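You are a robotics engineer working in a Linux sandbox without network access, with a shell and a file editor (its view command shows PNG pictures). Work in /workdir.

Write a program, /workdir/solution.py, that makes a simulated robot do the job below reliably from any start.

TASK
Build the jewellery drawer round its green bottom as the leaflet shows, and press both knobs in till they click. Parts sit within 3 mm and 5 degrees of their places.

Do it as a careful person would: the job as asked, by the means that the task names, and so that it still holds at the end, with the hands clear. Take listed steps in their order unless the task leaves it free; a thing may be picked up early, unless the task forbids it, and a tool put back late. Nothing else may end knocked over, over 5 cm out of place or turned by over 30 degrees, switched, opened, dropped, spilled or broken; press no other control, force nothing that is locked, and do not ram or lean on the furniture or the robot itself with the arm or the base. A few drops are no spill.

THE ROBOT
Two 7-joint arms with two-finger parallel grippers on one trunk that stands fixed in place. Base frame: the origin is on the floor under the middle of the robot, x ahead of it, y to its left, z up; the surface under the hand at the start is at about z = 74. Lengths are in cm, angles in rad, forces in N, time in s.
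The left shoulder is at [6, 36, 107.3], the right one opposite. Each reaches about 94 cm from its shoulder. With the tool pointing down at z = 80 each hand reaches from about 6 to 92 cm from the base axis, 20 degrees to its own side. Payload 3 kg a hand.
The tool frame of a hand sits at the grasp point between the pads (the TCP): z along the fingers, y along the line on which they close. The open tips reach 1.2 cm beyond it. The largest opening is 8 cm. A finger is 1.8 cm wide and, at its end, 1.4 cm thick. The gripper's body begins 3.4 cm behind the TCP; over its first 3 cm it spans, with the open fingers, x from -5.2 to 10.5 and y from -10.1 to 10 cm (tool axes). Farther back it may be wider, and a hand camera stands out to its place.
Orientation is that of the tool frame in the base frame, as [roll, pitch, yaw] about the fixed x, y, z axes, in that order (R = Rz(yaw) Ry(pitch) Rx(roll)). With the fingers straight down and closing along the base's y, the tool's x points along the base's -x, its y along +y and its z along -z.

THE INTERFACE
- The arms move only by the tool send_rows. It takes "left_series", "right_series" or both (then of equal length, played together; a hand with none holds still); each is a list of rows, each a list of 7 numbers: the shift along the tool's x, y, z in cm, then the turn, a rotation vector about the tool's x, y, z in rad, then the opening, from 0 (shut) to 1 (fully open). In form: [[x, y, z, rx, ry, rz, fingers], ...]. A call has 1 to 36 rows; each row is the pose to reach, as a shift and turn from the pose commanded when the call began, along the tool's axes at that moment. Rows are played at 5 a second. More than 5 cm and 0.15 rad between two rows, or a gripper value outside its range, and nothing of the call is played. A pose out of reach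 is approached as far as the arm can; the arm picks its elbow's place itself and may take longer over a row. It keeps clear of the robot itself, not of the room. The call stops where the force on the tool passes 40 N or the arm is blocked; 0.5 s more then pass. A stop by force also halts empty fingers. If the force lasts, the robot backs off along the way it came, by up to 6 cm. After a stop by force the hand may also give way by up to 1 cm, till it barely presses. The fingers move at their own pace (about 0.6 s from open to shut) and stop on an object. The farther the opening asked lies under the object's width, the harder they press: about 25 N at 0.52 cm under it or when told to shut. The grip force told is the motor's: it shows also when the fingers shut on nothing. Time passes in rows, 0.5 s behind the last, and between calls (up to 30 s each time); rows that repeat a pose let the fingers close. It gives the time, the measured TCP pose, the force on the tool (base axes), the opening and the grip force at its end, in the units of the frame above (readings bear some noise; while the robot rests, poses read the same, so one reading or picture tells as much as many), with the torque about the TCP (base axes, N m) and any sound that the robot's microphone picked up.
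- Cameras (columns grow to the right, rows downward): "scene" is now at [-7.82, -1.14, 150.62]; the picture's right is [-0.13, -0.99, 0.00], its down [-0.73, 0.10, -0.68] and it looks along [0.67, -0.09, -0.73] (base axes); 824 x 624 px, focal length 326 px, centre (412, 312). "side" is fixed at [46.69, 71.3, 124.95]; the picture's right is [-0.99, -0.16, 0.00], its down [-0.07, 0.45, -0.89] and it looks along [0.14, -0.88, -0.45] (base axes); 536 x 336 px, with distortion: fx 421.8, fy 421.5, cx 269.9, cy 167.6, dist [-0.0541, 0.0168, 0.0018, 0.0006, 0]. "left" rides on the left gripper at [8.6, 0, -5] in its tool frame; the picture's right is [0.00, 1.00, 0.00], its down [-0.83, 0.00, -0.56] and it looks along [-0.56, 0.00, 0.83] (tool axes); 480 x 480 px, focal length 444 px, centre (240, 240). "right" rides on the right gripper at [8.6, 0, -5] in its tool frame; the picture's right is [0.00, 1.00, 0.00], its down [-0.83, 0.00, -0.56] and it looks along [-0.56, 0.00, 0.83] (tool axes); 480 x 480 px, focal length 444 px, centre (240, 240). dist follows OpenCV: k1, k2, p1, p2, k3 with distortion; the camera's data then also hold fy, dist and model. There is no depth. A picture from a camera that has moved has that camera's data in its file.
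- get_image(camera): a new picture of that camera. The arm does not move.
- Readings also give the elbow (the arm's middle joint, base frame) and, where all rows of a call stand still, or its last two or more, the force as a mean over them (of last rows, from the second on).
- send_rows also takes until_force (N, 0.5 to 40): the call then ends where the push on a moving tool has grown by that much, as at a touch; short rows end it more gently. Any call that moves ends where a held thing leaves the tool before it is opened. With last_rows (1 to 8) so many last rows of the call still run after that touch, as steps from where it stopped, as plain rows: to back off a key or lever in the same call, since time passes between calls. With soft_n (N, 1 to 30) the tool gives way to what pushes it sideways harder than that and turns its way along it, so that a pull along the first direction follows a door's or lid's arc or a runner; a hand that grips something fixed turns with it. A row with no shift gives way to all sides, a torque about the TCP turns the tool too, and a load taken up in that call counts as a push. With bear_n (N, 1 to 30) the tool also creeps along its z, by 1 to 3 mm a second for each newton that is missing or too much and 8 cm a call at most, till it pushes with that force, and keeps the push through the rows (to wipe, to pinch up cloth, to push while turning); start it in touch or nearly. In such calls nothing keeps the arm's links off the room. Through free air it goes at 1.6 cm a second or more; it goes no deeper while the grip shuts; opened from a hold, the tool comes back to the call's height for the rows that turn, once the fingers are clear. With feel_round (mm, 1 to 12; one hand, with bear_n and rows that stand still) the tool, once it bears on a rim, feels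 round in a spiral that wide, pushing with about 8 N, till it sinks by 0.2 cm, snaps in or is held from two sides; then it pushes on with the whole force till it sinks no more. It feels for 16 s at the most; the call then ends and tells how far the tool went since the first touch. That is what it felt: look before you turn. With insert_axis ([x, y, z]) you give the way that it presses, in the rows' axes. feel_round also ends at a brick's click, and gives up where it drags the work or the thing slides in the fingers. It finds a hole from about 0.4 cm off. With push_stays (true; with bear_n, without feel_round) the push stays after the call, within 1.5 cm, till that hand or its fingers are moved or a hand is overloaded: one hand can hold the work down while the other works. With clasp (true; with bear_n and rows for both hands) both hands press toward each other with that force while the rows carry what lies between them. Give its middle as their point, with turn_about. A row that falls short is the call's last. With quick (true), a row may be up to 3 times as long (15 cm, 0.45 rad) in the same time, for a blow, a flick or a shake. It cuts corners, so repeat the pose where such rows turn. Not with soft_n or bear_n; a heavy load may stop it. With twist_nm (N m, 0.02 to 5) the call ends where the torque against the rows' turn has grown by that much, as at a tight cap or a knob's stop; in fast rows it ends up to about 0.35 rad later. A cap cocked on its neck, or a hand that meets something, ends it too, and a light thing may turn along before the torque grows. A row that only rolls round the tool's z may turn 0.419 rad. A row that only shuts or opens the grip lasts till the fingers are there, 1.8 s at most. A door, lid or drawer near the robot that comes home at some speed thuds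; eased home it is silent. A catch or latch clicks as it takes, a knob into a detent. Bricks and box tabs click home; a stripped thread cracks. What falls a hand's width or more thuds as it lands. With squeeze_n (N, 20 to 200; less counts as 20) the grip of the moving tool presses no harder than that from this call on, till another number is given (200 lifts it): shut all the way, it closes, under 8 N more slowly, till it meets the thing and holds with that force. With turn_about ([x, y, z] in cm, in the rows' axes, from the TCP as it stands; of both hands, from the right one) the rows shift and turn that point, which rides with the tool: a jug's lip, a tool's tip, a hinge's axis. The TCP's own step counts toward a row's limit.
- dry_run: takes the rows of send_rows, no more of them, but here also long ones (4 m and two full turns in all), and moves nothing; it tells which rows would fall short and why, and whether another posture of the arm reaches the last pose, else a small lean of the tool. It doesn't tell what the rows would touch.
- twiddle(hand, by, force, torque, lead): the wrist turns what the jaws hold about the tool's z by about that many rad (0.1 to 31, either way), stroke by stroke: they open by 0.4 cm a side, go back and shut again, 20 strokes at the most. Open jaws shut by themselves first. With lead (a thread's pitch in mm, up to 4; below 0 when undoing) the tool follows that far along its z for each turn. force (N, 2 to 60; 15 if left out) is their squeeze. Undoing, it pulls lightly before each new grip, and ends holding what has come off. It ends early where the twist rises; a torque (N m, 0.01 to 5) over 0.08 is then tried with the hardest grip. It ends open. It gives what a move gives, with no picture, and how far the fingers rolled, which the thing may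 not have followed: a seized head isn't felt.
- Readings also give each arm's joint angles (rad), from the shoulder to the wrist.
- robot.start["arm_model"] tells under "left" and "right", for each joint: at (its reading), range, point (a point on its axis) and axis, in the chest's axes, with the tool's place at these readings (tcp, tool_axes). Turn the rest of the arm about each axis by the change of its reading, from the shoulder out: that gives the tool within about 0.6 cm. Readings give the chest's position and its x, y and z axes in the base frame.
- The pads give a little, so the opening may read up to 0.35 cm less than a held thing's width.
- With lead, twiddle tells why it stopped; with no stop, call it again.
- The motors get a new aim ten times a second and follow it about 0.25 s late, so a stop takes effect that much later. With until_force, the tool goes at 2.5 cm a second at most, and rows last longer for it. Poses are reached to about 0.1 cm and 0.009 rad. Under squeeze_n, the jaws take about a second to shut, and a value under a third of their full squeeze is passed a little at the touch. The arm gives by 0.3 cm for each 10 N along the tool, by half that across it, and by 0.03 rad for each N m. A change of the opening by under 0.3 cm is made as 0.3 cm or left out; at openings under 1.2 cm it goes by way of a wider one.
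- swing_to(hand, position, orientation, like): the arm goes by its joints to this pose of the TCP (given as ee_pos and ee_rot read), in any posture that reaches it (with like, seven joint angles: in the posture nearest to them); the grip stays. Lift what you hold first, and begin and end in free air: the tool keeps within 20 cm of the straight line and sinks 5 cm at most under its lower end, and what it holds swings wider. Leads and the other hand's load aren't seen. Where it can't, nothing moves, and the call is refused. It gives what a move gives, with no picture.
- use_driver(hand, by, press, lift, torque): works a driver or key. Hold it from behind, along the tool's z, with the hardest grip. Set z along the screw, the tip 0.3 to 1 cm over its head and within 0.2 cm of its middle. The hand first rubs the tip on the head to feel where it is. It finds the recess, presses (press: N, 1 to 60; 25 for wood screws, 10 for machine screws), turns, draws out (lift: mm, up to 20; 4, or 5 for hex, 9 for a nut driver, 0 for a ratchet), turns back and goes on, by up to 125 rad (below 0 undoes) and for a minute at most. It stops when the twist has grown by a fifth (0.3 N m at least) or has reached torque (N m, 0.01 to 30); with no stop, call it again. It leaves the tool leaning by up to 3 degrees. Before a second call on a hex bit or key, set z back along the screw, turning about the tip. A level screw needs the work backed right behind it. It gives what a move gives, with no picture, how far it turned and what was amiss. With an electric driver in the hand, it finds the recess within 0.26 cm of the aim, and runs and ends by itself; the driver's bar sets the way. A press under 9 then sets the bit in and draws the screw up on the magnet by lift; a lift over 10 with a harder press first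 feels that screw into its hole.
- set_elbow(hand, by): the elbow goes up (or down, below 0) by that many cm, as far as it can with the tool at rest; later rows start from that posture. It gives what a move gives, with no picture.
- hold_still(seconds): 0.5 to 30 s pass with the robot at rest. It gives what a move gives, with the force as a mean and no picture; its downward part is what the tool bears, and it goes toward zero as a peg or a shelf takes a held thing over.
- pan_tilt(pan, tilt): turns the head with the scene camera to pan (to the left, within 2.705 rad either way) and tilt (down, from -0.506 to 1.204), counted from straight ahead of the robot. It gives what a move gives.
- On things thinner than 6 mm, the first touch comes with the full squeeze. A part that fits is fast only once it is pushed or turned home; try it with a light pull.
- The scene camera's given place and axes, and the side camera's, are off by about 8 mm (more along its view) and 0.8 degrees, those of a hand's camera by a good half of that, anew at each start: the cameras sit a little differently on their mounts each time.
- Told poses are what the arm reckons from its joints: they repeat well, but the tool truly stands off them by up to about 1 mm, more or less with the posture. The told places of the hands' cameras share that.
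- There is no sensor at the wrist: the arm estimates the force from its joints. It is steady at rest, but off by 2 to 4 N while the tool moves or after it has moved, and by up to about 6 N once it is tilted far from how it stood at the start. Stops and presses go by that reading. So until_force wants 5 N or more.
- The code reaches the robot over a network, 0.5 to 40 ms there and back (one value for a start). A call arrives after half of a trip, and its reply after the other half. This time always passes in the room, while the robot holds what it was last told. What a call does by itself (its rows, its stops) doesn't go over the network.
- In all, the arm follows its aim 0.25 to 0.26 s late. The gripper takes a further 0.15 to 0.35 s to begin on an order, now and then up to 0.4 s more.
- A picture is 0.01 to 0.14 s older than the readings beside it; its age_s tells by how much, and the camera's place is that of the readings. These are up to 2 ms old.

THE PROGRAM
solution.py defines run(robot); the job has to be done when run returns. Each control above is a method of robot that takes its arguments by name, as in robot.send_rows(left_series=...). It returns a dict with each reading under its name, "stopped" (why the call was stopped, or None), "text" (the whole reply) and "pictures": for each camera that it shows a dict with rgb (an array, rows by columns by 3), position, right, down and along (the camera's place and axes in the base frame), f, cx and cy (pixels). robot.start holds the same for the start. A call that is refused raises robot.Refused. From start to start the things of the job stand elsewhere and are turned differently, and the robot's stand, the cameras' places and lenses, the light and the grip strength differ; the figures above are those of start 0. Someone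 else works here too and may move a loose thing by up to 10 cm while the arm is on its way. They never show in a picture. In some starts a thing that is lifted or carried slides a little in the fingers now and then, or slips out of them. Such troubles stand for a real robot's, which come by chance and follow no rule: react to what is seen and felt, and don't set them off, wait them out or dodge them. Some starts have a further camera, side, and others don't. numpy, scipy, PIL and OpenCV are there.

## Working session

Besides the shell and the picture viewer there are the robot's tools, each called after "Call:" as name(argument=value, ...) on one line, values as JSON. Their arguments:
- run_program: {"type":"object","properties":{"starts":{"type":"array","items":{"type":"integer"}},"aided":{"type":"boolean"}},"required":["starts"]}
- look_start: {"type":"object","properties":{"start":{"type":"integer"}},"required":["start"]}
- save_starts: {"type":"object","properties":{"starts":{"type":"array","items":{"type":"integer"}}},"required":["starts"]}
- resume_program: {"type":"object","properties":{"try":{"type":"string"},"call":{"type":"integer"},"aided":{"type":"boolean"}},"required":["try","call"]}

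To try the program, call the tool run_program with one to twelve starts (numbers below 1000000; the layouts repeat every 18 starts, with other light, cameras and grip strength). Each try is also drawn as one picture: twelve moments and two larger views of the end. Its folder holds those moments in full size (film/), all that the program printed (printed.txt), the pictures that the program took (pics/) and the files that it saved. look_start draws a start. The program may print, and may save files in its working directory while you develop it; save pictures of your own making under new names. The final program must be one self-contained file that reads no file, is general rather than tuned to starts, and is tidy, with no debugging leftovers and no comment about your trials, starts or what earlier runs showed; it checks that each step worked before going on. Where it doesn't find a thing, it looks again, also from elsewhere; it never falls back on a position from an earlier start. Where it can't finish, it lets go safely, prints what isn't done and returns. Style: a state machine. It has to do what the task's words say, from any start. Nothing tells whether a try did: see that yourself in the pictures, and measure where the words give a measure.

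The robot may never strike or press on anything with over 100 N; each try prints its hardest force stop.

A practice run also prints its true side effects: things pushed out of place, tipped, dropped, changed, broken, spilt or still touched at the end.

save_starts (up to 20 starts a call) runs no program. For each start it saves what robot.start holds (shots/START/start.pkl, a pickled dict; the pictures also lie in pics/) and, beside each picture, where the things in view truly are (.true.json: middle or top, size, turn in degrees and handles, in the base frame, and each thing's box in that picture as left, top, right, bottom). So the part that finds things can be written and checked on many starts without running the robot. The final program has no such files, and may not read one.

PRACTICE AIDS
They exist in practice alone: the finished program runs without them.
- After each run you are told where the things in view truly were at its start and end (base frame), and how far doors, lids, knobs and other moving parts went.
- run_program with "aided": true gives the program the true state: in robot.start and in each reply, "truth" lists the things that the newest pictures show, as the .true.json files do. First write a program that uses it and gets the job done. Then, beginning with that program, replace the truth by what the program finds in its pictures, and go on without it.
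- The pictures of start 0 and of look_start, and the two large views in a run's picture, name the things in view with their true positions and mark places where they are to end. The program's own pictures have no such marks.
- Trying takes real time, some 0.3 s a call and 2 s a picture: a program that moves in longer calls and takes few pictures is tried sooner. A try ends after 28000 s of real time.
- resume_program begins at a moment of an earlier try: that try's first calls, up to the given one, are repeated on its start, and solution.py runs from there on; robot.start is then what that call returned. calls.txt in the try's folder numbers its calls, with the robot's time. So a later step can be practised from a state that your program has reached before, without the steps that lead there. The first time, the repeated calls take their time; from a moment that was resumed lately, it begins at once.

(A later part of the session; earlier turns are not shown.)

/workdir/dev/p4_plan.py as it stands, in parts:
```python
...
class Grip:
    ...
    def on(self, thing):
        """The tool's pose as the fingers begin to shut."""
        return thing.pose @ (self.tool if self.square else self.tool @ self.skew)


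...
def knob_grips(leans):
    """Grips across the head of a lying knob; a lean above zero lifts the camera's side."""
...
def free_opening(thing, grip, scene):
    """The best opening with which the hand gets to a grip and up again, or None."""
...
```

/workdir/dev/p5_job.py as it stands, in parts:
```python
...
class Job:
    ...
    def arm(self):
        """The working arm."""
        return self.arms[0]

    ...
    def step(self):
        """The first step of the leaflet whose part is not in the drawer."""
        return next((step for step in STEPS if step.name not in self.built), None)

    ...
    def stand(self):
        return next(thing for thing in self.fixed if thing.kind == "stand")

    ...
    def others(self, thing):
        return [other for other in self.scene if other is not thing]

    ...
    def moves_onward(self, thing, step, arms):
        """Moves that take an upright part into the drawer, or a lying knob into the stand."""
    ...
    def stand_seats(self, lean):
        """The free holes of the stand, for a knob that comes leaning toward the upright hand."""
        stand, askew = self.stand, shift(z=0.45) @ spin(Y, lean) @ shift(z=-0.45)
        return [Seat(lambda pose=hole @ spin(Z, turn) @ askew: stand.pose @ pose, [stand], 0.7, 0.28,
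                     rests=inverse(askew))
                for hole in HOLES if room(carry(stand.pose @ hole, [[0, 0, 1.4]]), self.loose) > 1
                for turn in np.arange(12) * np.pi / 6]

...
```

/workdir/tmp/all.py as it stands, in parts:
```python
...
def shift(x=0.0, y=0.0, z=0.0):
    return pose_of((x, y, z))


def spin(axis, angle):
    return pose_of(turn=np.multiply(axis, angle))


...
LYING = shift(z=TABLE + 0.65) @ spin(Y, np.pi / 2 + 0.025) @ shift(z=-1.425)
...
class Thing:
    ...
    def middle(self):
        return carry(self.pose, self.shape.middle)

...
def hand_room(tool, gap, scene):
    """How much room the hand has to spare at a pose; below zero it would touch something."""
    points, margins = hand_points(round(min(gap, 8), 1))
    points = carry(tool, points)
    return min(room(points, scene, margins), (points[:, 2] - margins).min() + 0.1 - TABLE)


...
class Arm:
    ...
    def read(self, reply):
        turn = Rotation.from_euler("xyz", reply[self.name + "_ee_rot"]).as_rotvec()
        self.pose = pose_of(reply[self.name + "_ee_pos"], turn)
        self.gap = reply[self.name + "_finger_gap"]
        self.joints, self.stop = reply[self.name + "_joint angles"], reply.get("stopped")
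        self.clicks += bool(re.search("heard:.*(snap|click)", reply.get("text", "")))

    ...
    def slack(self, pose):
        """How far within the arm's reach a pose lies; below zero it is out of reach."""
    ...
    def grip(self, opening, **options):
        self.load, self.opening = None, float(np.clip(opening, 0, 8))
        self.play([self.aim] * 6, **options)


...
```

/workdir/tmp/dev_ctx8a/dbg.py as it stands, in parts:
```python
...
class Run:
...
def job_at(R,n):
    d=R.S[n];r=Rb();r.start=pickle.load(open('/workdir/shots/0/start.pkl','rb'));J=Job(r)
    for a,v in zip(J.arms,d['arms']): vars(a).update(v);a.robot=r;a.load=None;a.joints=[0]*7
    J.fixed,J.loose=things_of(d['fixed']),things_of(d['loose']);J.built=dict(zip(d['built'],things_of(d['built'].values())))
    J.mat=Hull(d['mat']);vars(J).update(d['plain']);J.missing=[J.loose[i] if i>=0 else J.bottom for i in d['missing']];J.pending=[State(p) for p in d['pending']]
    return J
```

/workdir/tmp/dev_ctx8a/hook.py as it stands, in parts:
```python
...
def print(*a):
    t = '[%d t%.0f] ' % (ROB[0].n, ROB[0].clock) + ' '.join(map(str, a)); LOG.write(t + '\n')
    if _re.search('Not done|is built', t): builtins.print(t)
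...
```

```bash
cd /workdir && export OMP_NUM_THREADS=1 OPENBLAS_NUM_THREADS=1 && cat > tmp/q78.py <<'E'
exec(open('/workdir/dev/dbg.py').read())
R=Run('026_start78')
print(list(R.S.keys())[-30:] if isinstance(R.S,dict) else len(R.S))
for n in (636,688,712):
    J=job_at(R,n)
    print(n,J.step.name,[(t.kind,t.middle.round(1),t.pose[2,:3].round(2)) for t in J.loose])
    print('stand',J.stand.pose.round(2))
    th=[t for t in J.loose if t.kind=='knob'][0]
    print('seats',len(J.stand_seats(0.1)))
    ms=list(itertools.islice(J.moves_onward(th,J.step,J.arms),30))
    print(len(ms))
    for m in ms[:30]:
        pick,place=m.grip.on(m.thing),m.seat.locate()@m.grip.tool
        print(m.arm.name,pick[:3,3].round(1),pick[:3,2].round(2),place[:3,3].round(1),place[:3,2].round(2),round(m.arm.slack(pick),1),round(m.arm.slack(place),1))
E
python3 tmp/q78.py; grep -n "dry_run" runs/026_start78*/calls.txt | sed -n 1,5p; sed -n 686,692p runs/026_start78*/calls.txt | cut -c1-300
```

```text
[547, 573, 580, 602, 629, 636, 663, 688, 712, 736, 760, 784, 808, 832, 856, 880, 904, 928, 952, 976, 1000, 1024, 1048, 1072, 1096, 1120, 1144, 1168, 1192, 1216]
636 back knob [('pull', array([47.2,  9.7, 76.1]), array([-0., -0.,  1.])), ('pull', array([80. ,  3.7, 76.1]), array([0., 0., 1.])), ('knob', array([ 78. , -17.3,  74.7]), array([-1.  ,  0.  , -0.02]))]
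stand [[  0.     1.     0.    67.12]
 [ -1.     0.    -0.   -36.  ]
 [ -0.    -0.     1.    74.  ]
 [  0.     0.     0.     1.  ]]
seats 24
0
688 back knob [('pull', array([47.2,  9.7, 76.1]), array([-0., -0.,  1.])), ('pull', array([80. ,  3.7, 76.1]), array([0., 0., 1.])), ('knob', array([ 68. , -26.2,  74.7]), array([-1.  ,  0.  , -0.02]))]
stand [[  0.     1.     0.    67.12]
 [ -1.     0.    -0.   -36.  ]
 [ -0.    -0.     1.    74.  ]
 [  0.     0.     0.     1.  ]]
seats 24
0
712 back knob [('pull', array([47.2,  9.7, 76.1]), array([-0., -0.,  1.])), ('pull', array([80. ,  3.7, 76.1]), array([0., 0., 1.])), ('knob', array([ 68.1, -26.3,  74.7]), array([-1.  ,  0.  , -0.02]))]
stand [[  0.     1.     0.    67.12]
 [ -1.     0.    -0.   -36.  ]
 [ -0.    -0.     1.    74.  ]
 [  0.     0.     0.     1.  ]]
seats 24
0
47:47 88.1 s dry_run
57:57 109.6 s dry_run
61:61 113.6 s dry_run
62:62 113.7 s dry_run
67:67 116.9 s dry_run
686 869.9 s get_image
687 872.0 s send_rows
688 872.0 s get_image
689 872.5 s dry_run
690 874.4 s send_rows
691 874.4 s get_image
692 876.6 s send_rows
```

```bash
cd /workdir && cat dev/p3_arm.py
```

```text
# ------------------------------------------------------------------------------------------- arms

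class Load:
    """A thing in the fingers. pose is its pose in the tool frame; seen is the same as pictures have it."""

    PIVOT = (0, 0, 0.4)

    def __init__(self, thing, grip, origin, view, scene):
        self.thing, self.grip, self.origin, self.width = thing, grip, origin, view.arm.gap
        self.size = thing.shape.size.max()
        off = inverse(view.tool) @ thing.pose @ grip.tool
        thing.pose = view.tool @ pose_of(off[:3, 3] * [1, 0, 1], turn_of(off) * Y) @ inverse(grip.tool)
        fit = Fit([thing], [view], freedom((0.08, 0.04, 0.05), (0.002, 0.003, 0.002), view.tool), scene)
        if thing.steady and grip.square:
            fit.ground()
        self.pose = self.first = self.seen = inverse(view.tool) @ thing.pose
        for _ in range(2):
            self.seen, fit = self.measure(view, scene, self.seen, 0.08, 0.08, 0.1 / self.size)
        self.support, self.count = fit.support, fit.count

    def measure(self, view, scene, start, sideways, down, swing):
        """Fits the thing with the freedom that it has: it can slide between the pads and swing about their middle."""
        probe = Thing(self.thing.kind, view.tool @ start)
        spread = freedom((sideways, 0.015, down), (0.002, swing, 0.002), view.tool)
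        spread[:3] += np.cross(spread[3:].T, probe.middle - carry(view.tool, self.PIVOT)).T
        fit = Fit([probe], [view], spread, [other for other in scene if other is not self.thing])
        return inverse(view.tool) @ probe.pose, fit

    def watch(self, view, scene, drops=(0.6, 1.2)):
        """Follows the thing if it has slid, swung or dropped some way in the fingers; tells whether it has."""
        still = self.measure(view, scene, self.seen, 0.02, 0.02, 0.003)[1]
        self.count = max(self.count, still.count)
        if still.support > 0.93 * self.support and still.weakest > 0.3:
            return False
        far = min(0.4, 0.08 * self.size)
        starts = [(0, 0, (0.25 * far, 0.75 * far, 0.15 / self.size), 0.04), (0, 0, (far, far, 0.05), 0.04)]
        if self.size > 3:
            starts += [(0, swing, (0.03, 0.03, 0.025), 0) for swing in np.linspace(-0.6, 0.6, 13)]
            starts += [(drop, swing, (0.2, 0.15, 0.035), 0.1)
                       for drop in drops for swing in np.linspace(-0.6, 0.6, 9)]
        options, present = [], still.support + 0.25 * (still.weakest + 1 - still.doubt)
        for drop, swing, spread, handicap in starts:
            seen, fit = self.measure(view, scene, nudged(self.seen, np.r_[drop * Z, swing * Y], self.PIVOT), *spread)
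            if drop and fit.weakest > 0.25:
                seen, fit = self.measure(view, scene, seen, 0.1, 0.1, 0.3 / self.size)
            if fit.weakest > 0.25 and fit.count > 0.5 * self.count and fit.pixels_from(view.tool @ self.seen) > 6:
                options.append((fit.support + 0.5 * fit.weakest - present - handicap, seen))
        gain, seen = max(options, key=lambda option: option[0], default=(0, None))
        if gain < 0.125:
            return False
        slide = norm(carry(seen, self.thing.shape.corners) - carry(self.seen, self.thing.shape.corners)).max()
        print(f"the {self.thing.kind} has moved {slide:.2f} cm in the fingers")
        self.pose, self.seen = seen @ inverse(self.seen) @ self.pose, seen
        return True


class Arm:
    """One arm with its gripper and its camera."""

    UPPER_ARM, FOREARM, WRIST_OFFSET, FLANGE = 32.66, 39.27, 8.8, 20.68
    ROLL_RANGE, LEAST_BEND = 2.65, -0.24

    def __init__(self, robot, name):
        self.robot, self.name = robot, name
        self.side = 1 if name == "left" else -1
        self.shoulder = np.array([6.0, 36.0 * self.side, 107.3])
        self.rest = shift(52, 50 * self.side, 106) @ DOWN
        self.clicks, self.load = 0, None
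        self.read(robot.start)
        self.aim, self.opening = self.pose, min(self.gap, 8.0)
        self.mount = inverse(self.pose) @ told_pose(robot.start["pictures"][name])
        self.correction = np.eye(4)
        self.mat = np.log([87, 116, 117])

    def read(self, reply):
        turn = Rotation.from_euler("xyz", reply[self.name + "_ee_rot"]).as_rotvec()
        self.pose = pose_of(reply[self.name + "_ee_pos"], turn)
        self.gap = reply[self.name + "_finger_gap"]
        self.joints, self.stop = reply[self.name + "_joint angles"], reply.get("stopped")
        self.clicks += bool(re.search("heard:.*(snap|click)", reply.get("text", "")))

    def look(self):
        return View(self.robot.get_image(camera=self.name)["pictures"][self.name], self)

    def hand(self):
        """The hand as an obstacle."""
        return Thing("hand", self.pose, Shape(make_fingers(self.gap) + PALM + WRIST))

    def aiming(self, target, distance, yaw=0.0, slant=0.0):
        """The tool pose at which the camera looks at a point, slanting ahead from straight down."""
        camera = (pose_of(target) @ spin(Z, yaw) @ spin(Y, np.pi - slant) @ spin(Z, np.pi / 2)
                  @ shift(z=-distance))
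        return camera @ inverse(self.mount)

    def bearings(self, pose):
        """The tool's turn about the vertical, unwound to suit the wrist; its lean; the wrist's roll."""
        rotation = Rotation.from_matrix((pose @ DOWN)[:3, :3])
        _, _, z, w = rotation.as_quat()
        wrist = carry(pose, [0, 0, -self.FLANGE]) - self.shoulder
        middle = np.arctan2(wrist[1], wrist[0]) - self.side * np.pi / 4
        roll = wrap(2 * np.arctan2(z, w) - middle)
        lean = (Rotation.from_rotvec(-(middle + roll) * Z) * rotation).as_rotvec()
        return middle + roll, lean, roll

    def slack(self, pose):
        """How far within the arm's reach a pose lies; below zero it is out of reach."""
        wrist = carry(inverse(pose), self.shoulder) + [0, 0, self.FLANGE]
        out = norm(wrist[:2]) - self.WRIST_OFFSET
        stretch, roll = np.hypot(out, wrist[2]), self.bearings(pose)[2]
        forearm = (self.FOREARM ** 2 + stretch ** 2 - self.UPPER_ARM ** 2) / (2 * self.FOREARM * stretch)
        bend = np.arctan2(wrist[2], out) + np.arcsin(np.clip(forearm, -1, 1))
        return min(self.UPPER_ARM + self.FOREARM - 1.23 - stretch, stretch - 26,
                   20 * (self.ROLL_RANGE - abs(roll)), 15 * (bend - self.LEAST_BEND))

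    def between(self, start, goal, stride=4.0, turn=0.12):
        """Evenly spaced poses after start up to goal."""
        (yaw0, lean0, _), (yaw1, lean1, _) = self.bearings(start), self.bearings(goal)
        if apart(start, goal)[1] < 0.3:
            yaw1 = yaw0 + wrap(yaw1 - yaw0)
        way = goal[:3, 3] - start[:3, 3]
        angle = np.hypot(yaw1 - yaw0, norm(lean1 - lean0))
        count = int(np.ceil(max(norm(way) / stride, angle / turn, 1) - 1e-6))
        return [pose_of(start[:3, 3] + t * way, (yaw0 + t * (yaw1 - yaw0)) * Z)
                @ pose_of(turn=lean0 + t * (lean1 - lean0)) @ DOWN
                for t in np.arange(1, count + 1) / count]

    def rows(self, poses):
        """The rows that lead through poses, with the turns kept continuous past half a turn."""
        rows, last = [], np.zeros(3)
        for step in inverse(self.aim) @ poses:
            turn = turn_of(step)
            last = min(turn, turn - 2 * np.pi * unit(turn), key=lambda option: norm(option - last))
            rows.append([*step[:3, 3], *last, self.opening / 8])
        return {self.name + "_series": np.array(rows).tolist()}

    def reaches(self, other, *goals):
        """Whether the robot's dry run gets to the goals in turn, once the other arm is out of the way."""
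        away = [other.aim] if other.load else other.between(other.aim, other.rest, 25, 0.6)
        poses, keys = [self.aim] * len(away), set()
        for goal in goals:
            poses += self.between(poses[-1], goal, 25, 0.6)
            keys.add(len(poses))
        try:
            reply = self.robot.dry_run(**self.rows(poses), **other.rows(away + away[-1:] * (len(poses) - len(away))))
        except self.robot.Refused:
            return True
        short = re.search(self.name + r" hand would fall short: row ([\d, ]+)", reply["text"])
        return not short or not keys & set(map(int, re.findall(r"\d+", short[1])))

    def play(self, poses, **options):
        """Runs through the poses; tells whether the arm got to the last without a stop."""
        for first in range(0, len(poses), 36):
            chunk = poses[first:first + 36]
            reply = self.robot.send_rows(**self.rows(chunk), **options)
            self.read(reply)
            short = "out of reach" in reply["text"]
            self.aim = self.pose if self.stop or short else chunk[-1]
            if self.load and (self.gap < 0.5 * self.load.width or "left the tool" in (self.stop or "")):
                load, self.load = self.load, None
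                load.thing.pose = self.pose @ load.pose
                raise Lost(load.thing, "has slipped out of the fingers")
            distance, angle = apart(self.pose, chunk[-1])
            if self.stop or (short and (distance > 0.3 or angle > 0.03)):
                return False
        return True

    def move(self, *goals, stride=4.0, dwell=1, **options):
        poses, start = [], self.aim
        for goal in goals:
            poses += self.between(start, goal, stride, min(0.12, 0.05 * stride + 0.01))
            start = goal
        return self.play(poses + [start] * dwell, **options)

    def go(self, *goals, **options):
        """A move through free air, which must not be cut short."""
        if not self.move(*goals, **options):
            raise Trouble(f"the {self.name} arm did not get there: {self.stop or 'out of reach'}")

    def untwist(self):
        """Swings the arm into its plain posture, at its place of rest."""
        angles = Rotation.from_matrix(self.rest[:3, :3]).as_euler("xyz")
        plain = [0.3 * self.side, -0.1, 0.0, 2.3, 0.0, 1.0, 0.3 * self.side]
        self.read(self.robot.swing_to(hand=self.name, position=self.rest[:3, 3].tolist(),
                                      orientation=angles.tolist(), like=plain))
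        self.aim = self.pose if self.stop else self.rest

    def feel(self, *goals, force=7, stride=0.2):
        """A slow move that ends at a touch; tells whether there was one."""
        return not self.move(*goals, stride=stride, until_force=force)

    def press(self, force):
        """Pushes down with a force and eases off; it aims a little inward, since the loaded arm gives outward."""
        inward = unit((self.shoulder - self.pose[:3, 3]) * [1, 1, 0])
        if not self.feel(pose_of(2.4 * (0.15 * inward - Z)) @ self.aim, force=force, stride=0.1):
            self.move(self.pose)

    def trim(self):
        """Lets the next move make up for half of the present error, other than in height."""
        error = self.pose @ inverse(self.aim)
        step = np.r_[(self.pose[:3, 3] - self.aim[:3, 3]) * [1, 1, 0], turn_of(error)]
        self.aim = nudged(self.aim, 0.55 * step, self.aim[:3, 3])

    def settle(self, goal, points, within=0.045):
        """Goes to a pose and corrects till the points (tool frame) are level with their places."""
        self.go(goal, stride=0.6)
        for _ in range(4):
            if norm((carry(self.pose, points) - carry(goal, points))[:, :2]).max() < within:
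                break
            self.trim()
            self.go(goal)

    def grip(self, opening, **options):
        self.load, self.opening = None, float(np.clip(opening, 0, 8))
        self.play([self.aim] * 6, **options)


def told_pose(picture):
    axes = np.array([picture["right"], picture["down"], picture["along"]]).T
    return pose_of(picture["position"], Rotation.from_matrix(axes).as_rotvec())
```

```bash
cd /workdir && export OMP_NUM_THREADS=1 OPENBLAS_NUM_THREADS=1 && cat > tmp/q78.py <<'E'
exec(open('/workdir/dev/dbg.py').read())
R=Run('026_start78')
for n in (636,688,712):
    J=job_at(R,n)
    th=[t for t in J.loose if t.kind=='knob'][0]
    print(n,'knob',th.pose.round(2))
    scene=J.others(th)
    th.pose = th.pose @ spin(Z, np.arctan2(-th.pose[2, 1], -th.pose[2, 0]))
    for g in knob_grips((0.85,0.75,-0.5,0.65,-0.4)):
        p=g.on(th)
        print(p[:3,3].round(1),p[:3,2].round(2),[(a.name,round(a.slack(p),1),round(a.slack(p@shift(z=-9)),1)) for a in J.arms],free_opening(th,g,scene), round(hand_room(p,2,scene),2), round(hand_room(p,2,[]),2), round(hand_room(p,2,[th]),2))
    print([ (t.kind,round(hand_room(next(knob_grips((0.85,))).on(th),2,[t]),2)) for t in scene])
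print(LYING.round(3))
E
python3 tmp/q78.py
```

```text
636 knob [[  0.01  -0.94  -0.33  78.31]
 [ -0.02  -0.33   0.94 -18.15]
 [ -1.     0.    -0.02  74.69]
 [  0.     0.     0.     1.  ]]
[ 77.7 -16.4  75.6] [ 0.25 -0.71 -0.66] [('right', np.float64(2.5), np.float64(2.5)), ('left', np.float64(-8.4), np.float64(-9.7))] None -0.82 0.15 0.15
[ 77.7 -16.4  75.6] [ 0.23 -0.64 -0.73] [('right', np.float64(3.0), np.float64(3.2)), ('left', np.float64(-8.2), np.float64(-9.3))] None -0.83 0.15 0.15
[ 77.7 -16.5  75.6] [ 0.16 -0.45 -0.88] [('right', np.float64(3.9), np.float64(3.5)), ('left', np.float64(-3.9), np.float64(0.8))] None -0.84 0.15 0.15
[ 77.7 -16.4  75.6] [ 0.2  -0.57 -0.8 ] [('right', np.float64(3.4), np.float64(3.9)), ('left', np.float64(-7.9), np.float64(-8.8))] None -0.8 0.15 0.15
[ 77.7 -16.5  75.5] [ 0.13 -0.37 -0.92] [('right', np.float64(4.2), np.float64(4.3)), ('left', np.float64(-4.9), np.float64(-0.9))] None -0.71 0.15 0.15
[('rack', np.float64(0.15)), ('rack', np.float64(0.15)), ('rack', np.float64(0.15)), ('leaflet', np.float64(0.15)), ('stand', np.float64(0.15)), ('pull', np.float64(0.15)), ('pull', np.float64(0.15)), ('bottom', np.float64(0.15)), ('face', np.float64(0.15)), ('left side', np.float64(0.15)), ('right side', np.float64(-0.79)), ('end', np.float64(-0.82)), ('long divider', np.float64(0.15)), ('short divider', np.float64(0.15)), ('short divider', np.float64(0.15)), ('roll', np.float64(0.15)), ('roll', np.float64(0.15)), ('roll', np.float64(0.15)), ('pillow', np.float64(0.15)), ('cover', np.float64(0.15)), ('cover', np.float64(0.15)), ('knob', np.float64(0.15))]
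688 knob [[  0.    -1.    -0.    68.  ]
 [ -0.02  -0.     1.   -27.15]
 [ -1.     0.    -0.02  74.69]
 [  0.     0.     0.     1.  ]]
[ 68.  -25.2  75.6] [ 0.   -0.75 -0.66] [('right', np.float64(9.7), np.float64(7.9)), ('left', np.float64(-6.8), np.float64(-5.4))] None -0.95 0.15 0.15
[ 68.  -25.3  75.6] [ 0.   -0.68 -0.73] [('right', np.float64(10.7), np.float64(9.3)), ('left', np.float64(-7.1), np.float64(-5.8))] None -0.27 0.15 0.15
[ 68.  -25.4  75.6] [ 0.   -0.48 -0.88] [('right', np.float64(-0.5), np.float64(-1.7)), ('left', np.float64(-3.2), np.float64(0.8))] None -0.84 0.15 0.15
[ 68.  -25.3  75.6] [ 0.   -0.61 -0.8 ] [('right', np.float64(11.6), np.float64(10.6)), ('left', np.float64(-7.5), np.float64(-6.3))] None 0.03 0.15 0.15
[ 68.  -25.4  75.5] [ 0.   -0.39 -0.92] [('right', np.float64(0.1), np.float64(-1.0)), ('left', np.float64(-4.1), np.float64(-0.6))] None -0.84 0.15 0.15
[('rack', np.float64(0.15)), ('rack', np.float64(0.15)), ('rack', np.float64(0.15)), ('leaflet', np.float64(0.15)), ('stand', np.float64(0.15)), ('pull', np.float64(0.15)), ('pull', np.float64(0.15)), ('bottom', np.float64(0.15)), ('face', np.float64(0.15)), ('left side', np.float64(0.15)), ('right side', np.float64(-0.95)), ('end', np.float64(-0.86)), ('long divider', np.float64(0.15)), ('short divider', np.float64(0.15)), ('short divider', np.float64(0.15)), ('roll', np.float64(0.15)), ('roll', np.float64(0.15)), ('roll', np.float64(0.15)), ('pillow', np.float64(0.15)), ('cover', np.float64(0.15)), ('cover', np.float64(0.15)), ('knob', np.float64(0.15))]
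712 knob [[  0.    -1.    -0.    68.13]
 [ -0.02  -0.     1.   -27.22]
 [ -1.     0.    -0.02  74.69]
 [  0.     0.     0.     1.  ]]
[ 68.1 -25.3  75.6] [ 0.   -0.75 -0.66] [('right', np.float64(9.7), np.float64(7.9)), ('left', np.float64(-6.9), np.float64(-5.4))] None -0.97 0.15 0.15
[ 68.1 -25.3  75.6] [ 0.   -0.68 -0.73] [('right', np.float64(10.6), np.float64(9.3)), ('left', np.float64(-7.2), np.float64(-5.9))] None -0.2 0.15 0.15
[ 68.1 -25.4  75.6] [ 0.   -0.48 -0.88] [('right', np.float64(-0.4), np.float64(-1.7)), ('left', np.float64(-3.4), np.float64(0.7))] None -0.83 0.15 0.15
[ 68.1 -25.4  75.6] [ 0.   -0.61 -0.8 ] [('right', np.float64(11.5), np.float64(10.6)), ('left', np.float64(-7.5), np.float64(-6.4))] None 0.11 0.15 0.15
[ 68.1 -25.5  75.5] [ 0.   -0.39 -0.92] [('right', np.float64(0.1), np.float64(-0.9)), ('left', np.float64(-4.2), np.float64(-0.7))] None -0.84 0.15 0.15
[('rack', np.float64(0.15)), ('rack', np.float64(0.15)), ('rack', np.float64(0.15)), ('leaflet', np.float64(0.15)), ('stand', np.float64(0.15)), ('pull', np.float64(0.15)), ('pull', np.float64(0.15)), ('bottom', np.float64(0.15)), ('face', np.float64(0.15)), ('left side', np.float64(0.15)), ('right side', np.float64(-0.97)), ('end', np.float64(-0.9)), ('long divider', np.float64(0.15)), ('short divider', np.float64(0.15)), ('short divider', np.float64(0.15)), ('roll', np.float64(0.15)), ('roll', np.float64(0.15)), ('roll', np.float64(0.15)), ('pillow', np.float64(0.15)), ('cover', np.float64(0.15)), ('cover', np.float64(0.15)), ('knob', np.float64(0.15))]
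[[-0.025  0.     1.    -1.425]
 [ 0.     1.     0.     0.   ]
 [-1.     0.    -0.025 74.686]
 [ 0.     0.     0.     1.   ]]
```

```bash
cd /workdir && cat dev/p1_shapes.py
```

```text
# ----------------------------------------------------------------------------------------- shapes

COLOURS = {  # ranges of redness, blueness and brightness, of surfaces that face upward
    "mat": ((-0.06, 0.06), (-0.03, 0.04), (-0.8, 0.5)),
    "green": ((-0.2, 0.05), (-0.22, -0.11), (-0.8, 0.05)),
    "wood": ((0.2, 0.43), (-0.27, -0.08), (0.54, 1.2)),
    "tan": ((0.35, 0.44), (-0.3, -0.23), (0.25, 0.55)),
    "brown": ((0.48, 0.62), (-0.25, -0.12), (-0.35, 0.2)),
    "orange": ((0.56, 0.71), (-0.44, -0.3), (-0.05, 0.42)),
    "red": ((0.6, 1.3), (0.0, 0.18), (-0.7, 0.35)),
    "white": ((0.18, 0.36), (-0.1, 0.04), (0.0, 1.1)),
    "black": ((0.1, 0.5), (-0.18, 0.15), (-3.0, -0.75)),
}
TINTS = {  # the same, of surfaces in any light
    "green": ((-0.2, 0.1), (-0.25, -0.05), (-4, 2)),
    "wood": ((0.15, 0.52), (-0.33, -0.07), (-4, 2)),
    "tan": ((0.3, 0.52), (-0.36, -0.12), (-4, 2)),
    "brown": ((0.45, 0.7), (-0.34, -0.07), (-4, 0.6)),
    "orange": ((0.57, 0.8), (-0.52, -0.18), (-4, 2)),
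    "red": ((0.4, 1.3), (-0.02, 0.2), (-4, 2)),
    "white": ((-1, 1), (-1, 1), (-4, 2)),
    "black": ((0.05, 0.5), (-0.25, 0.1), (-4, -0.4)),
}


class Hull:
    """A convex solid."""

    def __init__(self, corners):
        self.corners = np.array(corners, float)
        planes = ConvexHull(self.corners).equations
        planes = planes[np.unique(planes.round(4) + 0.0, axis=0, return_index=True)[1]]
        self.normals, self.limits = planes[:, :3], -planes[:, 3]

    def distance(self, points):
        """How far points lie outside (roughly so off the edges); below zero they are inside."""
        return (points @ self.normals.T - self.limits).max(-1)

    def span(self, points, ways, grow=0.0):
        """Where the lines points + t * ways enter and leave the solid."""
        rate = ways @ self.normals.T
        rate = np.where(np.abs(rate) < 1e-9, 1e-9, rate)
        meet = (self.limits + grow - points @ self.normals.T) / rate
        return np.where(rate < 0, meet, -np.inf).max(-1), np.where(rate > 0, meet, np.inf).min(-1)

    def moved(self, pose):
        return Hull(carry(pose, self.corners))


def box(x, y, z):
    """A block; each extent is a (low, high) pair or a half width."""
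    return Hull(list(itertools.product(*[e if np.ndim(e) else (-e, e) for e in (x, y, z)])))


def loft(*sections):
    """The solid through level outlines, each given as (points, height)."""
    return Hull([(x, y, height) for outline, height in sections for x, y in outline])


def region(outline):
    """A part of the table with all that lies above and below it."""
    return loft((outline, 0), (outline, 2 * TABLE))


def ring(radius, half_x=0.0, half_y=0.0):
    """A circle, or a rectangle with round corners."""
    angles = (np.arange(16) + 0.5) * np.pi / 8
    return [(radius * np.cos(a) + half_x * np.sign(np.cos(a)),
             radius * np.sin(a) + half_y * np.sign(np.sin(a))) for a in angles]


def turned(*profile):
    """A round solid through (diameter, height) pairs."""
    return loft(*[(ring(0.505 * diameter), height) for diameter, height in profile])


def dovetail(neck, wide, depth, low=0.8, high=5.0):
    """A tapered dovetail with its neck at y = 0, widening toward +y."""
    def outline(less):
        return [(s * (w - less) / 2, y) for s in (-1, 1)
                for w, y in ((neck - (wide - neck) * 0.04 / depth, -0.04), (wide, depth))]
    return loft((outline(0.22), low), (outline(0.0), high))


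def facing(hull, x, y, angle):
    return hull.moved(shift(x, y) @ spin(Z, angle))


class Shape:
    """Convex solids less convex cuts; painted names the solids that have the colour, if not all."""

    def __init__(self, solids, cuts=(), colour="wood", bevel=0.0, painted=None):
        self.solids, self.cuts, self.colour, self.bevel = list(solids), list(cuts), colour, bevel
        self.painted = painted or self.solids
        self.corners = np.vstack([solid.corners for solid in self.solids])
        self.low, self.high = self.corners.min(0), self.corners.max(0)
        self.middle, self.size = (self.low + self.high) / 2, self.high - self.low
        self.bounds = box(*zip(self.low, self.high))

    def distance(self, points):
        return np.min([solid.distance(points) for solid in self.solids], axis=0)

    def contains(self, points):
        inside = self.distance(points) < 0
        for cut in self.cuts:
            inside &= cut.distance(points) > 0
        return inside

    def hides(self, points, eye):
        """Which of the points cannot be seen from the eye through this shape."""
        ways = unit(eye - points)
        enter, leave = self.bounds.span(points, ways)
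        near = np.flatnonzero((leave > enter) & (leave > 0) & (enter < norm(eye - points)))
        hidden = np.zeros(len(points), bool)
        if len(near):
            hollows = [cut.span(points[near], ways[near], 0.01) for cut in self.cuts]
            for solid in self.solids:
                enter, leave = solid.span(points[near], ways[near], -0.005)
                enter = np.maximum(enter, 0.0)
                struck = leave - enter > 0.03
                for start, end in hollows:
                    struck &= (start > enter) | (end < leave)
                hidden[near] |= struck
        return hidden

    def skin(self):
        """Points spread over the bounding block."""
        return wire([self.bounds], 0.7)

    def filling(self):
        """Points spread through the inside."""
        points = np.random.default_rng(0).uniform(self.low, self.high, (400, 3))
        return points[self.contains(points)]

    def centroid(self):
        points = np.random.default_rng(0).uniform(self.low, self.high, (20000, 3))
        return points[self.contains(points)].mean(0)

    def edges(self):
        """Rows of [point, tangent, normals of its two faces, their widths lost to a bevel]."""
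        faces = [(normal, limit, hull) for hull in self.solids + self.cuts
                 for normal, limit in zip(hull.normals, hull.limits)]
        quarters = np.array([(-1, -1), (-1, 1), (1, -1), (1, 1)])
        spacing = np.clip(self.size.max() / 30, 0.12, 0.35)
        rows = []
        for (first, limit1, hull1), (second, limit2, hull2) in itertools.combinations(faces, 2):
            if abs(first @ second) > 0.998:
                continue
            tangent = unit(np.cross(first, second))
            dual = np.linalg.inv([first, second, tangent])
            origin = dual @ [limit1, limit2, 0]
            starts, ends = zip(*[hull.span(origin, tangent, 1e-4) for hull in (hull1, hull2)])
            length = min(ends) - max(starts)
            if length < 0.1:
                continue
            count = int(max(np.ceil(length / spacing), min(4, length / 0.09)))
            points = origin + np.outer(max(starts) + length * (np.arange(count) + 0.5) / count, tangent)
            filled = self.contains(points[:, None] + 0.008 * unit(quarters @ dual.T[:2]))
            for point, fill in zip(points, filled):
                if fill.sum() in (1, 3):
                    ridge = fill.sum() == 1
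                    signs = -quarters[fill.argmax()] if ridge else quarters[fill.argmin()]
                    normals = [signs[0] * first, signs[1] * second]
                    bevel = self.bevel * (hull1 is hull2 is self.solids[0])
                    rows.append([point, tangent, *normals, *np.multiply(normals, bevel)])
        return np.array(rows)

    def tints(self):
        """For each edge, the lowest and highest hues that the surface beside it may have."""
        painted = np.min([solid.distance(self.edges[:, 0]) for solid in self.painted], axis=0) < 0.01
        return np.where(painted[:, None], np.ravel(TINTS[self.colour], "F"), np.ravel(TINTS["wood"], "F"))


def make_face():
    cuts = [box(9.7, (0.4, 1), (-1, 0.55))]
    for side in (-1, 1):
        cuts += [facing(dovetail(0.66, 0.98, 0.72, high=5.02), 9.8 * side, 0.8, np.pi),
                 facing(dovetail(0.64, 0.88, 0.52, high=5.02), 5.8 * side, -0.8, 0)]
        cuts += [facing(cut, 3.2 * side, 0.8, np.pi) for cut in GROOVE]
    return Shape([box(11.3, 0.8, (0, 5))], cuts, "brown", 0.08)


def make_side(inward):
    turn = inward * np.pi / 2
    cuts = [box((0.1 * inward, inward), (-7.0, 5.62), (-1, 0.55)),
            facing(dovetail(0.64, 0.88, 0.52, high=5.02), 0.5 * inward, 5.7, turn)]
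    cuts += [facing(cut, 0.5 * inward, -0.7, turn) for cut in GROOVE]
    tail = facing(dovetail(0.6, 0.96, 0.75), 0, -6.55, np.pi)
    return Shape([box(0.5, (-6.55, 7.3), (0, 5)), tail], cuts, "wood", 0.06)


def make_end():
    cuts = [box(9.3, (-1, -0.1), (-1, 0.55))]
    cuts += [facing(cut, u, -0.5, 0) for u in (-3.2, 3.2) for cut in GROOVE]
    tails = [facing(dovetail(0.6, 0.86, 0.55), 9.25 * side, 0, -side * np.pi / 2) for side in (-1, 1)]
    return Shape([box(9.25, 0.5, (0, 5))] + tails, cuts, "wood", 0.06)


def make_roll():
    arch = [(0.9 * np.cos(a), 1.8 + 0.9 * np.sin(a)) for a in np.linspace(0, np.pi, 9)]
    section = arch + [(-0.9, 0), (0.9, 0)]
    return Shape([Hull([(x, y, z) for x in (-2.85, 2.85) for y, z in section])], colour="red")


def make_pillow():
    rounded = [(ring(0.7 * np.cos(a), 0.6, 1.75), 2.95 + 0.7 * np.sin(a)) for a in (0, 0.45, 0.9, 1.35)]
    cushion = loft((ring(0.7, 0.6, 1.75), 0.3), *rounded)
    return Shape([cushion, box(2.85, 2.75, (0, 0.4))], colour="red", painted=[cushion])


def make_bottom():
    felt = box(9.25, 5.85, (0.4, 0.52))
    return Shape([felt, box(9.65, 6.25, (0, 0.5))], colour="green", painted=[felt])


def make_leaflet():
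    def prism(*section):
        return Hull([(x, y, z) for x in (-21.2, 21.2) for y, z in section])
    return Shape([prism((0, 0), (15.2, 26.4), (26, 0))], colour="white",
                 painted=[prism((0, 0), (4, 7), (4, 0))])


def make_pull():
    outline = [(side * x, y) for side in (-1, 1) for x, y in ((0.6, -1), (0.8, -0.6), (0.3, 0.5))]
    tail = facing(dovetail(0.6, 0.84, 0.5, low=0, high=4.2), 0, 0.5, 0)
    return Shape([loft((outline, 0), (outline, 4.2)), tail])


def make_fingers(gap, tip=0.65):
    """The fingers in the tool frame, two solids each; tip is half the width of their ends."""
    def section(side, half, thick, depth):
        return [(x, side * (gap / 2 + y)) for x in (-half, half) for y in (0, thick)], depth
    return [loft(*[section(side, *size) for size in sizes]) for side in (-1, 1)
            for sizes in ([(tip, 1.4, 1.15), (0.9, 1.4, 0.85), (0.9, 1.4, -0.6)],
                          [(0.9, 1.4, -0.55), (1.05, 2.5, -2.2), (1.05, 2.6, -3.4)])]


def wire(solids, spacing):
    """Points along all lines between the corners of each solid."""
    lines = [np.linspace(a, b, 2 + int(norm(b - a) / spacing))
             for solid in solids for a, b in itertools.combinations(solid.corners, 2)]
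    points = np.vstack(lines)
    return points[np.unique(np.rint(points * 2 / spacing), axis=0, return_index=True)[1]]


PALM = [Hull([(s * x, y, -h) for s in (-1, 1) for x, h in ((1.85, 3.4), (2.3, 4.5), (2.3, 10.5))
              for y in (-10.2, 10.2)]),
        Hull([(x, y, -h) for x, h in ((9.4, 4.9), (10.6, 6.5), (7, 4.9), (2, 6), (2, 9), (9, 8.5))
              for y in (-1.4, 1.4)]),
        box((-5.2, -2), 1.6, (-8, -4.5))]
WRIST = [box(4.5, 4.5, (-14, -10)), box(6, 6, (-28, -14))]


@functools.lru_cache(maxsize=None)
def hand_points(gap):
    """Points all over the hand in the tool frame, and the room that each of them needs."""
    groups = [wire(make_fingers(gap, 0.9), 0.35), wire(PALM, 0.9), wire(WRIST, 2.5)]
    return np.vstack(groups), np.repeat([0.08, 0.35, 1.0], [len(group) for group in groups])


GROOVE = [box(0.34, (-0.1, 0.33), (0.3, 5.1))]
SHAPES = {
    "bottom": make_bottom(),
    "face": make_face(),
    "left side": make_side(1),
    "right side": make_side(-1),
    "end": make_end(),
    "long divider": Shape([box(9.6, 0.3, (0, 2.5))],
                          [box((u - 0.34, u + 0.34), 1, (1.25, 3)) for u in (-3.2, 3.2)], "orange", 0.05),
    "short divider": Shape([box(0.3, 6.2, (0, 2.5))], [box(1, 0.34, (-1, 1.25))], "orange", 0.05),
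    "roll": make_roll(),
    "pillow": make_pillow(),
    "cover": Shape([box(3.3, 2.75, (0.6, 1.0)), box(2.825, 2.725, (0, 0.7))], [turned((0.65, -1), (0.65, 2))]),
    "knob": Shape([turned((1.05, 0.76), (1.3, 0.98), (1.3, 1.87)), turned((1.05, 0.6), (1.05, 0.78)),
                   turned((0.35, 0), (0.55, 0.1), (0.55, 0.62))], colour="black"),
    "pull": make_pull(),
    "stand": Shape([box(4, 1.5, (0, 1.15))],
                   [box((x - 0.37, x + 0.37), 0.37, (0.3, 2)) for x in (-2.5, 2.5)], "tan"),
    "leaflet": make_leaflet(),
}
LIKE_TURNED = {"bottom": 2, "long divider": 2, "short divider": 2, "roll": 2, "pillow": 2, "cover": 2, "knob": 8}
GYRATION = 6.2  # the mean radius at which the bottom rubs on the mat
HOLES = [shift(x, 0, 0.55) for x in (-2.5, 2.5)]  # where a knob sits in the stand
STANDING, RACKED = shift(z=TABLE), shift(z=TABLE + 0.3)
LYING = shift(z=TABLE + 0.65) @ spin(Y, np.pi / 2 + 0.025) @ shift(z=-1.425)


@dataclass(eq=False)
class Thing:
    """A steady thing rests flat at a known height; failures are the (arm, grip) pairs that did not work."""
    kind: str
    pose: np.ndarray
    shape: Shape = None
    steady: bool = True
    failures: list = field(default_factory=list)

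    def __post_init__(self):
        self.shape, self.home = self.shape or SHAPES[self.kind], self.pose

    @property
    def middle(self):
        return carry(self.pose, self.shape.middle)

    @property
    def upright(self):
        return self.pose[2, 2] > 0.95

    @property
    def skin(self):
        return carry(self.pose, self.shape.skin)

    @property
    def corners(self):
        return carry(self.pose, self.shape.corners)

    def distance(self, points):
        return self.shape.distance(carry(inverse(self.pose), points))

    def overlap(self, other):
        """The share of this thing that lies inside another."""
        return np.mean(other.distance(carry(self.pose, self.shape.filling)) < 0)


def room(points, scene, margins=0.0):
    """The least distance from points to the things of a scene, less each point's margin."""
    least = 4.0
    margins = np.broadcast_to(margins, len(points))
    for thing in scene:
        local = carry(inverse(thing.pose), points)
        near = (abs(local - thing.shape.middle) - thing.shape.size / 2).max(1) - margins < least
        if near.any():
            least = min(least, (thing.shape.distance(local[near]) - margins[near]).min())
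    return least


def surface(points, scene):
    """The height of the table or of what stands on it, under each of the points."""
    heights = np.full(len(points), TABLE)
    for thing in scene:
        local = carry(inverse(thing.pose), points * [1, 1, 0])
        for solid in thing.shape.solids:
            enter, leave = solid.span(local, thing.pose[2, :3])
            heights = np.where(leave > enter, np.maximum(heights, leave), heights)
    return heights


def hand_room(tool, gap, scene):
    """How much room the hand has to spare at a pose; below zero it would touch something."""
    points, margins = hand_points(round(min(gap, 8), 1))
    points = carry(tool, points)
    return min(room(points, scene, margins), (points[:, 2] - margins).min() + 0.1 - TABLE)


def on_table(shape, pose):
    """The pose lowered till the shape meets the table, with its centroid over the origin."""
    x, y, _ = carry(pose, shape.centroid)
    return shift(-x, -y, TABLE - carry(pose, shape.corners)[:, 2].min()) @ pose


def tipping(shape, stance, way=None):
    """How far a shape on the table can be tilted, toward one side or toward any, and still fall back."""
    corners = carry(stance, shape.corners) - carry(stance, shape.centroid)
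    rim = ConvexHull(corners[corners[:, 2] < corners[:, 2].min() + 0.04, :2], qhull_options="QJ").equations
    share = 1 if way is None else np.maximum(rim[:, :2] @ way[:2], 1e-6)
    return np.arctan2((-rim[:, 2] / share).min(), -corners[:, 2].min())


@functools.lru_cache(maxsize=None)
def stances(kind):
    """The ways in which a kind of thing can come to rest on the table, the most upright first."""
    shape = SHAPES[kind]
    if kind in ("knob", "bottom"):
        return [LYING, on_table(shape, DOWN)] if kind == "knob" else [STANDING]
    found = [on_table(shape, STANDING)]
    for normal in sorted(Hull(shape.corners).normals, key=lambda normal: normal[2]):
        axis = np.cross(normal, -Z)
        stance = on_table(shape, spin(unit(axis) if norm(axis) > 1e-3 else X, np.arccos(np.clip(-normal[2], -1, 1))))
        alike = [stance[2, :3] * [sign, sign, 1] for sign in (1, -1)[:LIKE_TURNED.get(kind, 1)]]
        top_heavy = normal[2] > 0.9 and shape.size[2] > shape.size.min()
        if (tipping(shape, stance) > 0.11 and not top_heavy
                and max(up @ other[2, :3] for up in alike for other in found) < 0.99):
            found.append(stance)
    return found


def settled(shape, pose, scene):
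    """The pose that a shape takes when it is let down on the table and on what stands there."""
    points = wire(shape.solids, 0.6)
    for _ in range(2):
        centre = carry(pose, shape.centroid)
        levers = carry(pose, points) - centre
        above = centre[2] + levers[:, 2] - surface(centre + levers - 0.3 * unit(levers), scene)
        rise, slope_x, slope_y = linprog([1, 0, 0], -np.c_[np.ones(len(levers)), levers[:, :2]], above,
                                         bounds=[(None, None), (-0.5, 0.5), (-0.5, 0.5)]).x
        pose = nudged(pose, np.r_[0, 0, rise, np.arctan([slope_y, -slope_x]), 0], centre)
    return pose
```

```bash
cd /workdir && export OMP_NUM_THREADS=1 OPENBLAS_NUM_THREADS=1 && cat tmp/e.py | head -20; cat dev/sub.py; cat tmp/t9.py; cat dev/off.py | head -30; cp -r dev tmp/dev_ctx9a
```

```text
import sys; sys.path.insert(0,'/workdir/dev')
from sub import sub
sub(2,'''        return Fit([thing], views, freedom((along, reach, min(0.09, 0.9 * reach)), (1e-5, 1e-5, turn), axes), scene).ground()
''','''        spread = freedom((along, reach, min(0.09, 0.9 * reach)), (1e-5, 1e-5, turn), axes)
        return Fit([thing], views, spread, scene).ground()
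''','''        fits.append(refit(Thing(kind, start, steady=steady), views, scene, 0.2 if steady else 0.3, shape.size.max() / 40))
''','''        thing = Thing(kind, start, steady=steady)
        fits.append(refit(thing, views, scene, 0.2 if steady else 0.3, shape.size.max() / 40))
''')
sub(4,'''            options.append((0.2 * swing + 8 * abs(lean) + 3 * norm(point - points[0]) + (arm is not arms[0]), arm, tool))
''','''            cost = 0.2 * swing + 8 * abs(lean) + 3 * norm(point - points[0]) + (arm is not arms[0])
            options.append((cost, arm, tool))
''')
sub(5,'''        return [thing for thing in things if thing not in self.missing] + [arm.hand() for arm in self.arms[1:] if arm.load]
''','''        hands = [arm.hand() for arm in self.arms[1:] if arm.load]
        return [thing for thing in things if thing not in self.missing] + hands
''','''                options.append((arm, list(itertools.islice(vantages(arm, self.partner(arm), target, distance, self.scene), count))))
''','''                poses = vantages(arm, self.partner(arm), target, distance, self.scene)
                options.append((arm, list(itertools.islice(poses, count))))
''','''                yield from itertools.islice(plan_moves(thing, knob_grips(leans), self.stand_seats(askew), arms, scene), 8)
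def sub(f,*pairs):
    f='/workdir/dev/'+{'0':'p0_math','1':'p1_shapes','2':'p2_vision','3':'p3_arm','4':'p4_plan','5':'p5_job'}.get(str(f),f)+'.py';p=open(f).read()
    for a,b in zip(pairs[::2],pairs[1::2]):
        assert p.count(a)==1,(f,a,p.count(a))
        p=p.replace(a,b)
    open(f,'w').write(p)
exec(open('/workdir/tmp/mc.py').read().split("if 'mc' in")[0])
for s in map(int,sys.argv[1:]):
    J=first_job(s);t=time.time();L=sim(J)
    print(s,'%.0fs'%(time.time()-t),*L,flush=True)
import sys,pickle,glob,time,json
import numpy as np,cv2
sys.path.insert(0,'/workdir/dev')
from mont import mont
import layouts
src=''.join(open(f).read() for f in sorted(glob.glob('/workdir/dev/p[0-9]*.py')))
exec(compile(src,'all','exec'))
open('/workdir/tmp/all.py','w').write(src)
np.set_printoptions(precision=3,suppress=True,linewidth=160)
class FA:
    def __init__(s,n): s.name=n;s.correction=np.eye(4);s.mat=np.log([87,116,117])
def mkview(d,arm):
    t=d['tool']
    if isinstance(t,tuple): T=np.eye(4);T[:3,:3]=t[1];T[:3,3]=t[0];t=T
    arm.pose=t;arm.gap=d.get('gap',8);return View(d,arm)
def survey(s,cal=True):
    f=glob.glob(f'/workdir/runs/*_start{s}/survey.pkl')[0]
    arms={n:FA(n) for n in('left','right')}
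    V=[mkview(d,arms[d['hand']]) for d in pickle.load(open(f,'rb'))]
    if cal:
        c=f'/workdir/tmp/cal{s}.pkl'
        try:
            for n,m in pickle.load(open(c,'rb')).items(): arms[n].correction=m
        except FileNotFoundError:
            for a in arms.values(): calibrate(a,[v for v in V if v.arm is a])
            pickle.dump({n:a.correction for n,a in arms.items()},open(c,'wb'))
    return V,arms
STARTS=[0,19,20,22,24,25,28,29,31,33]
def truth(s):
    K={'lined drawer bottom':'bottom','drawer face':'face','drawer end':'end','ring roll':'roll','watch pillow':'pillow','small cover':'cover','drawer pull':'pull'}
```

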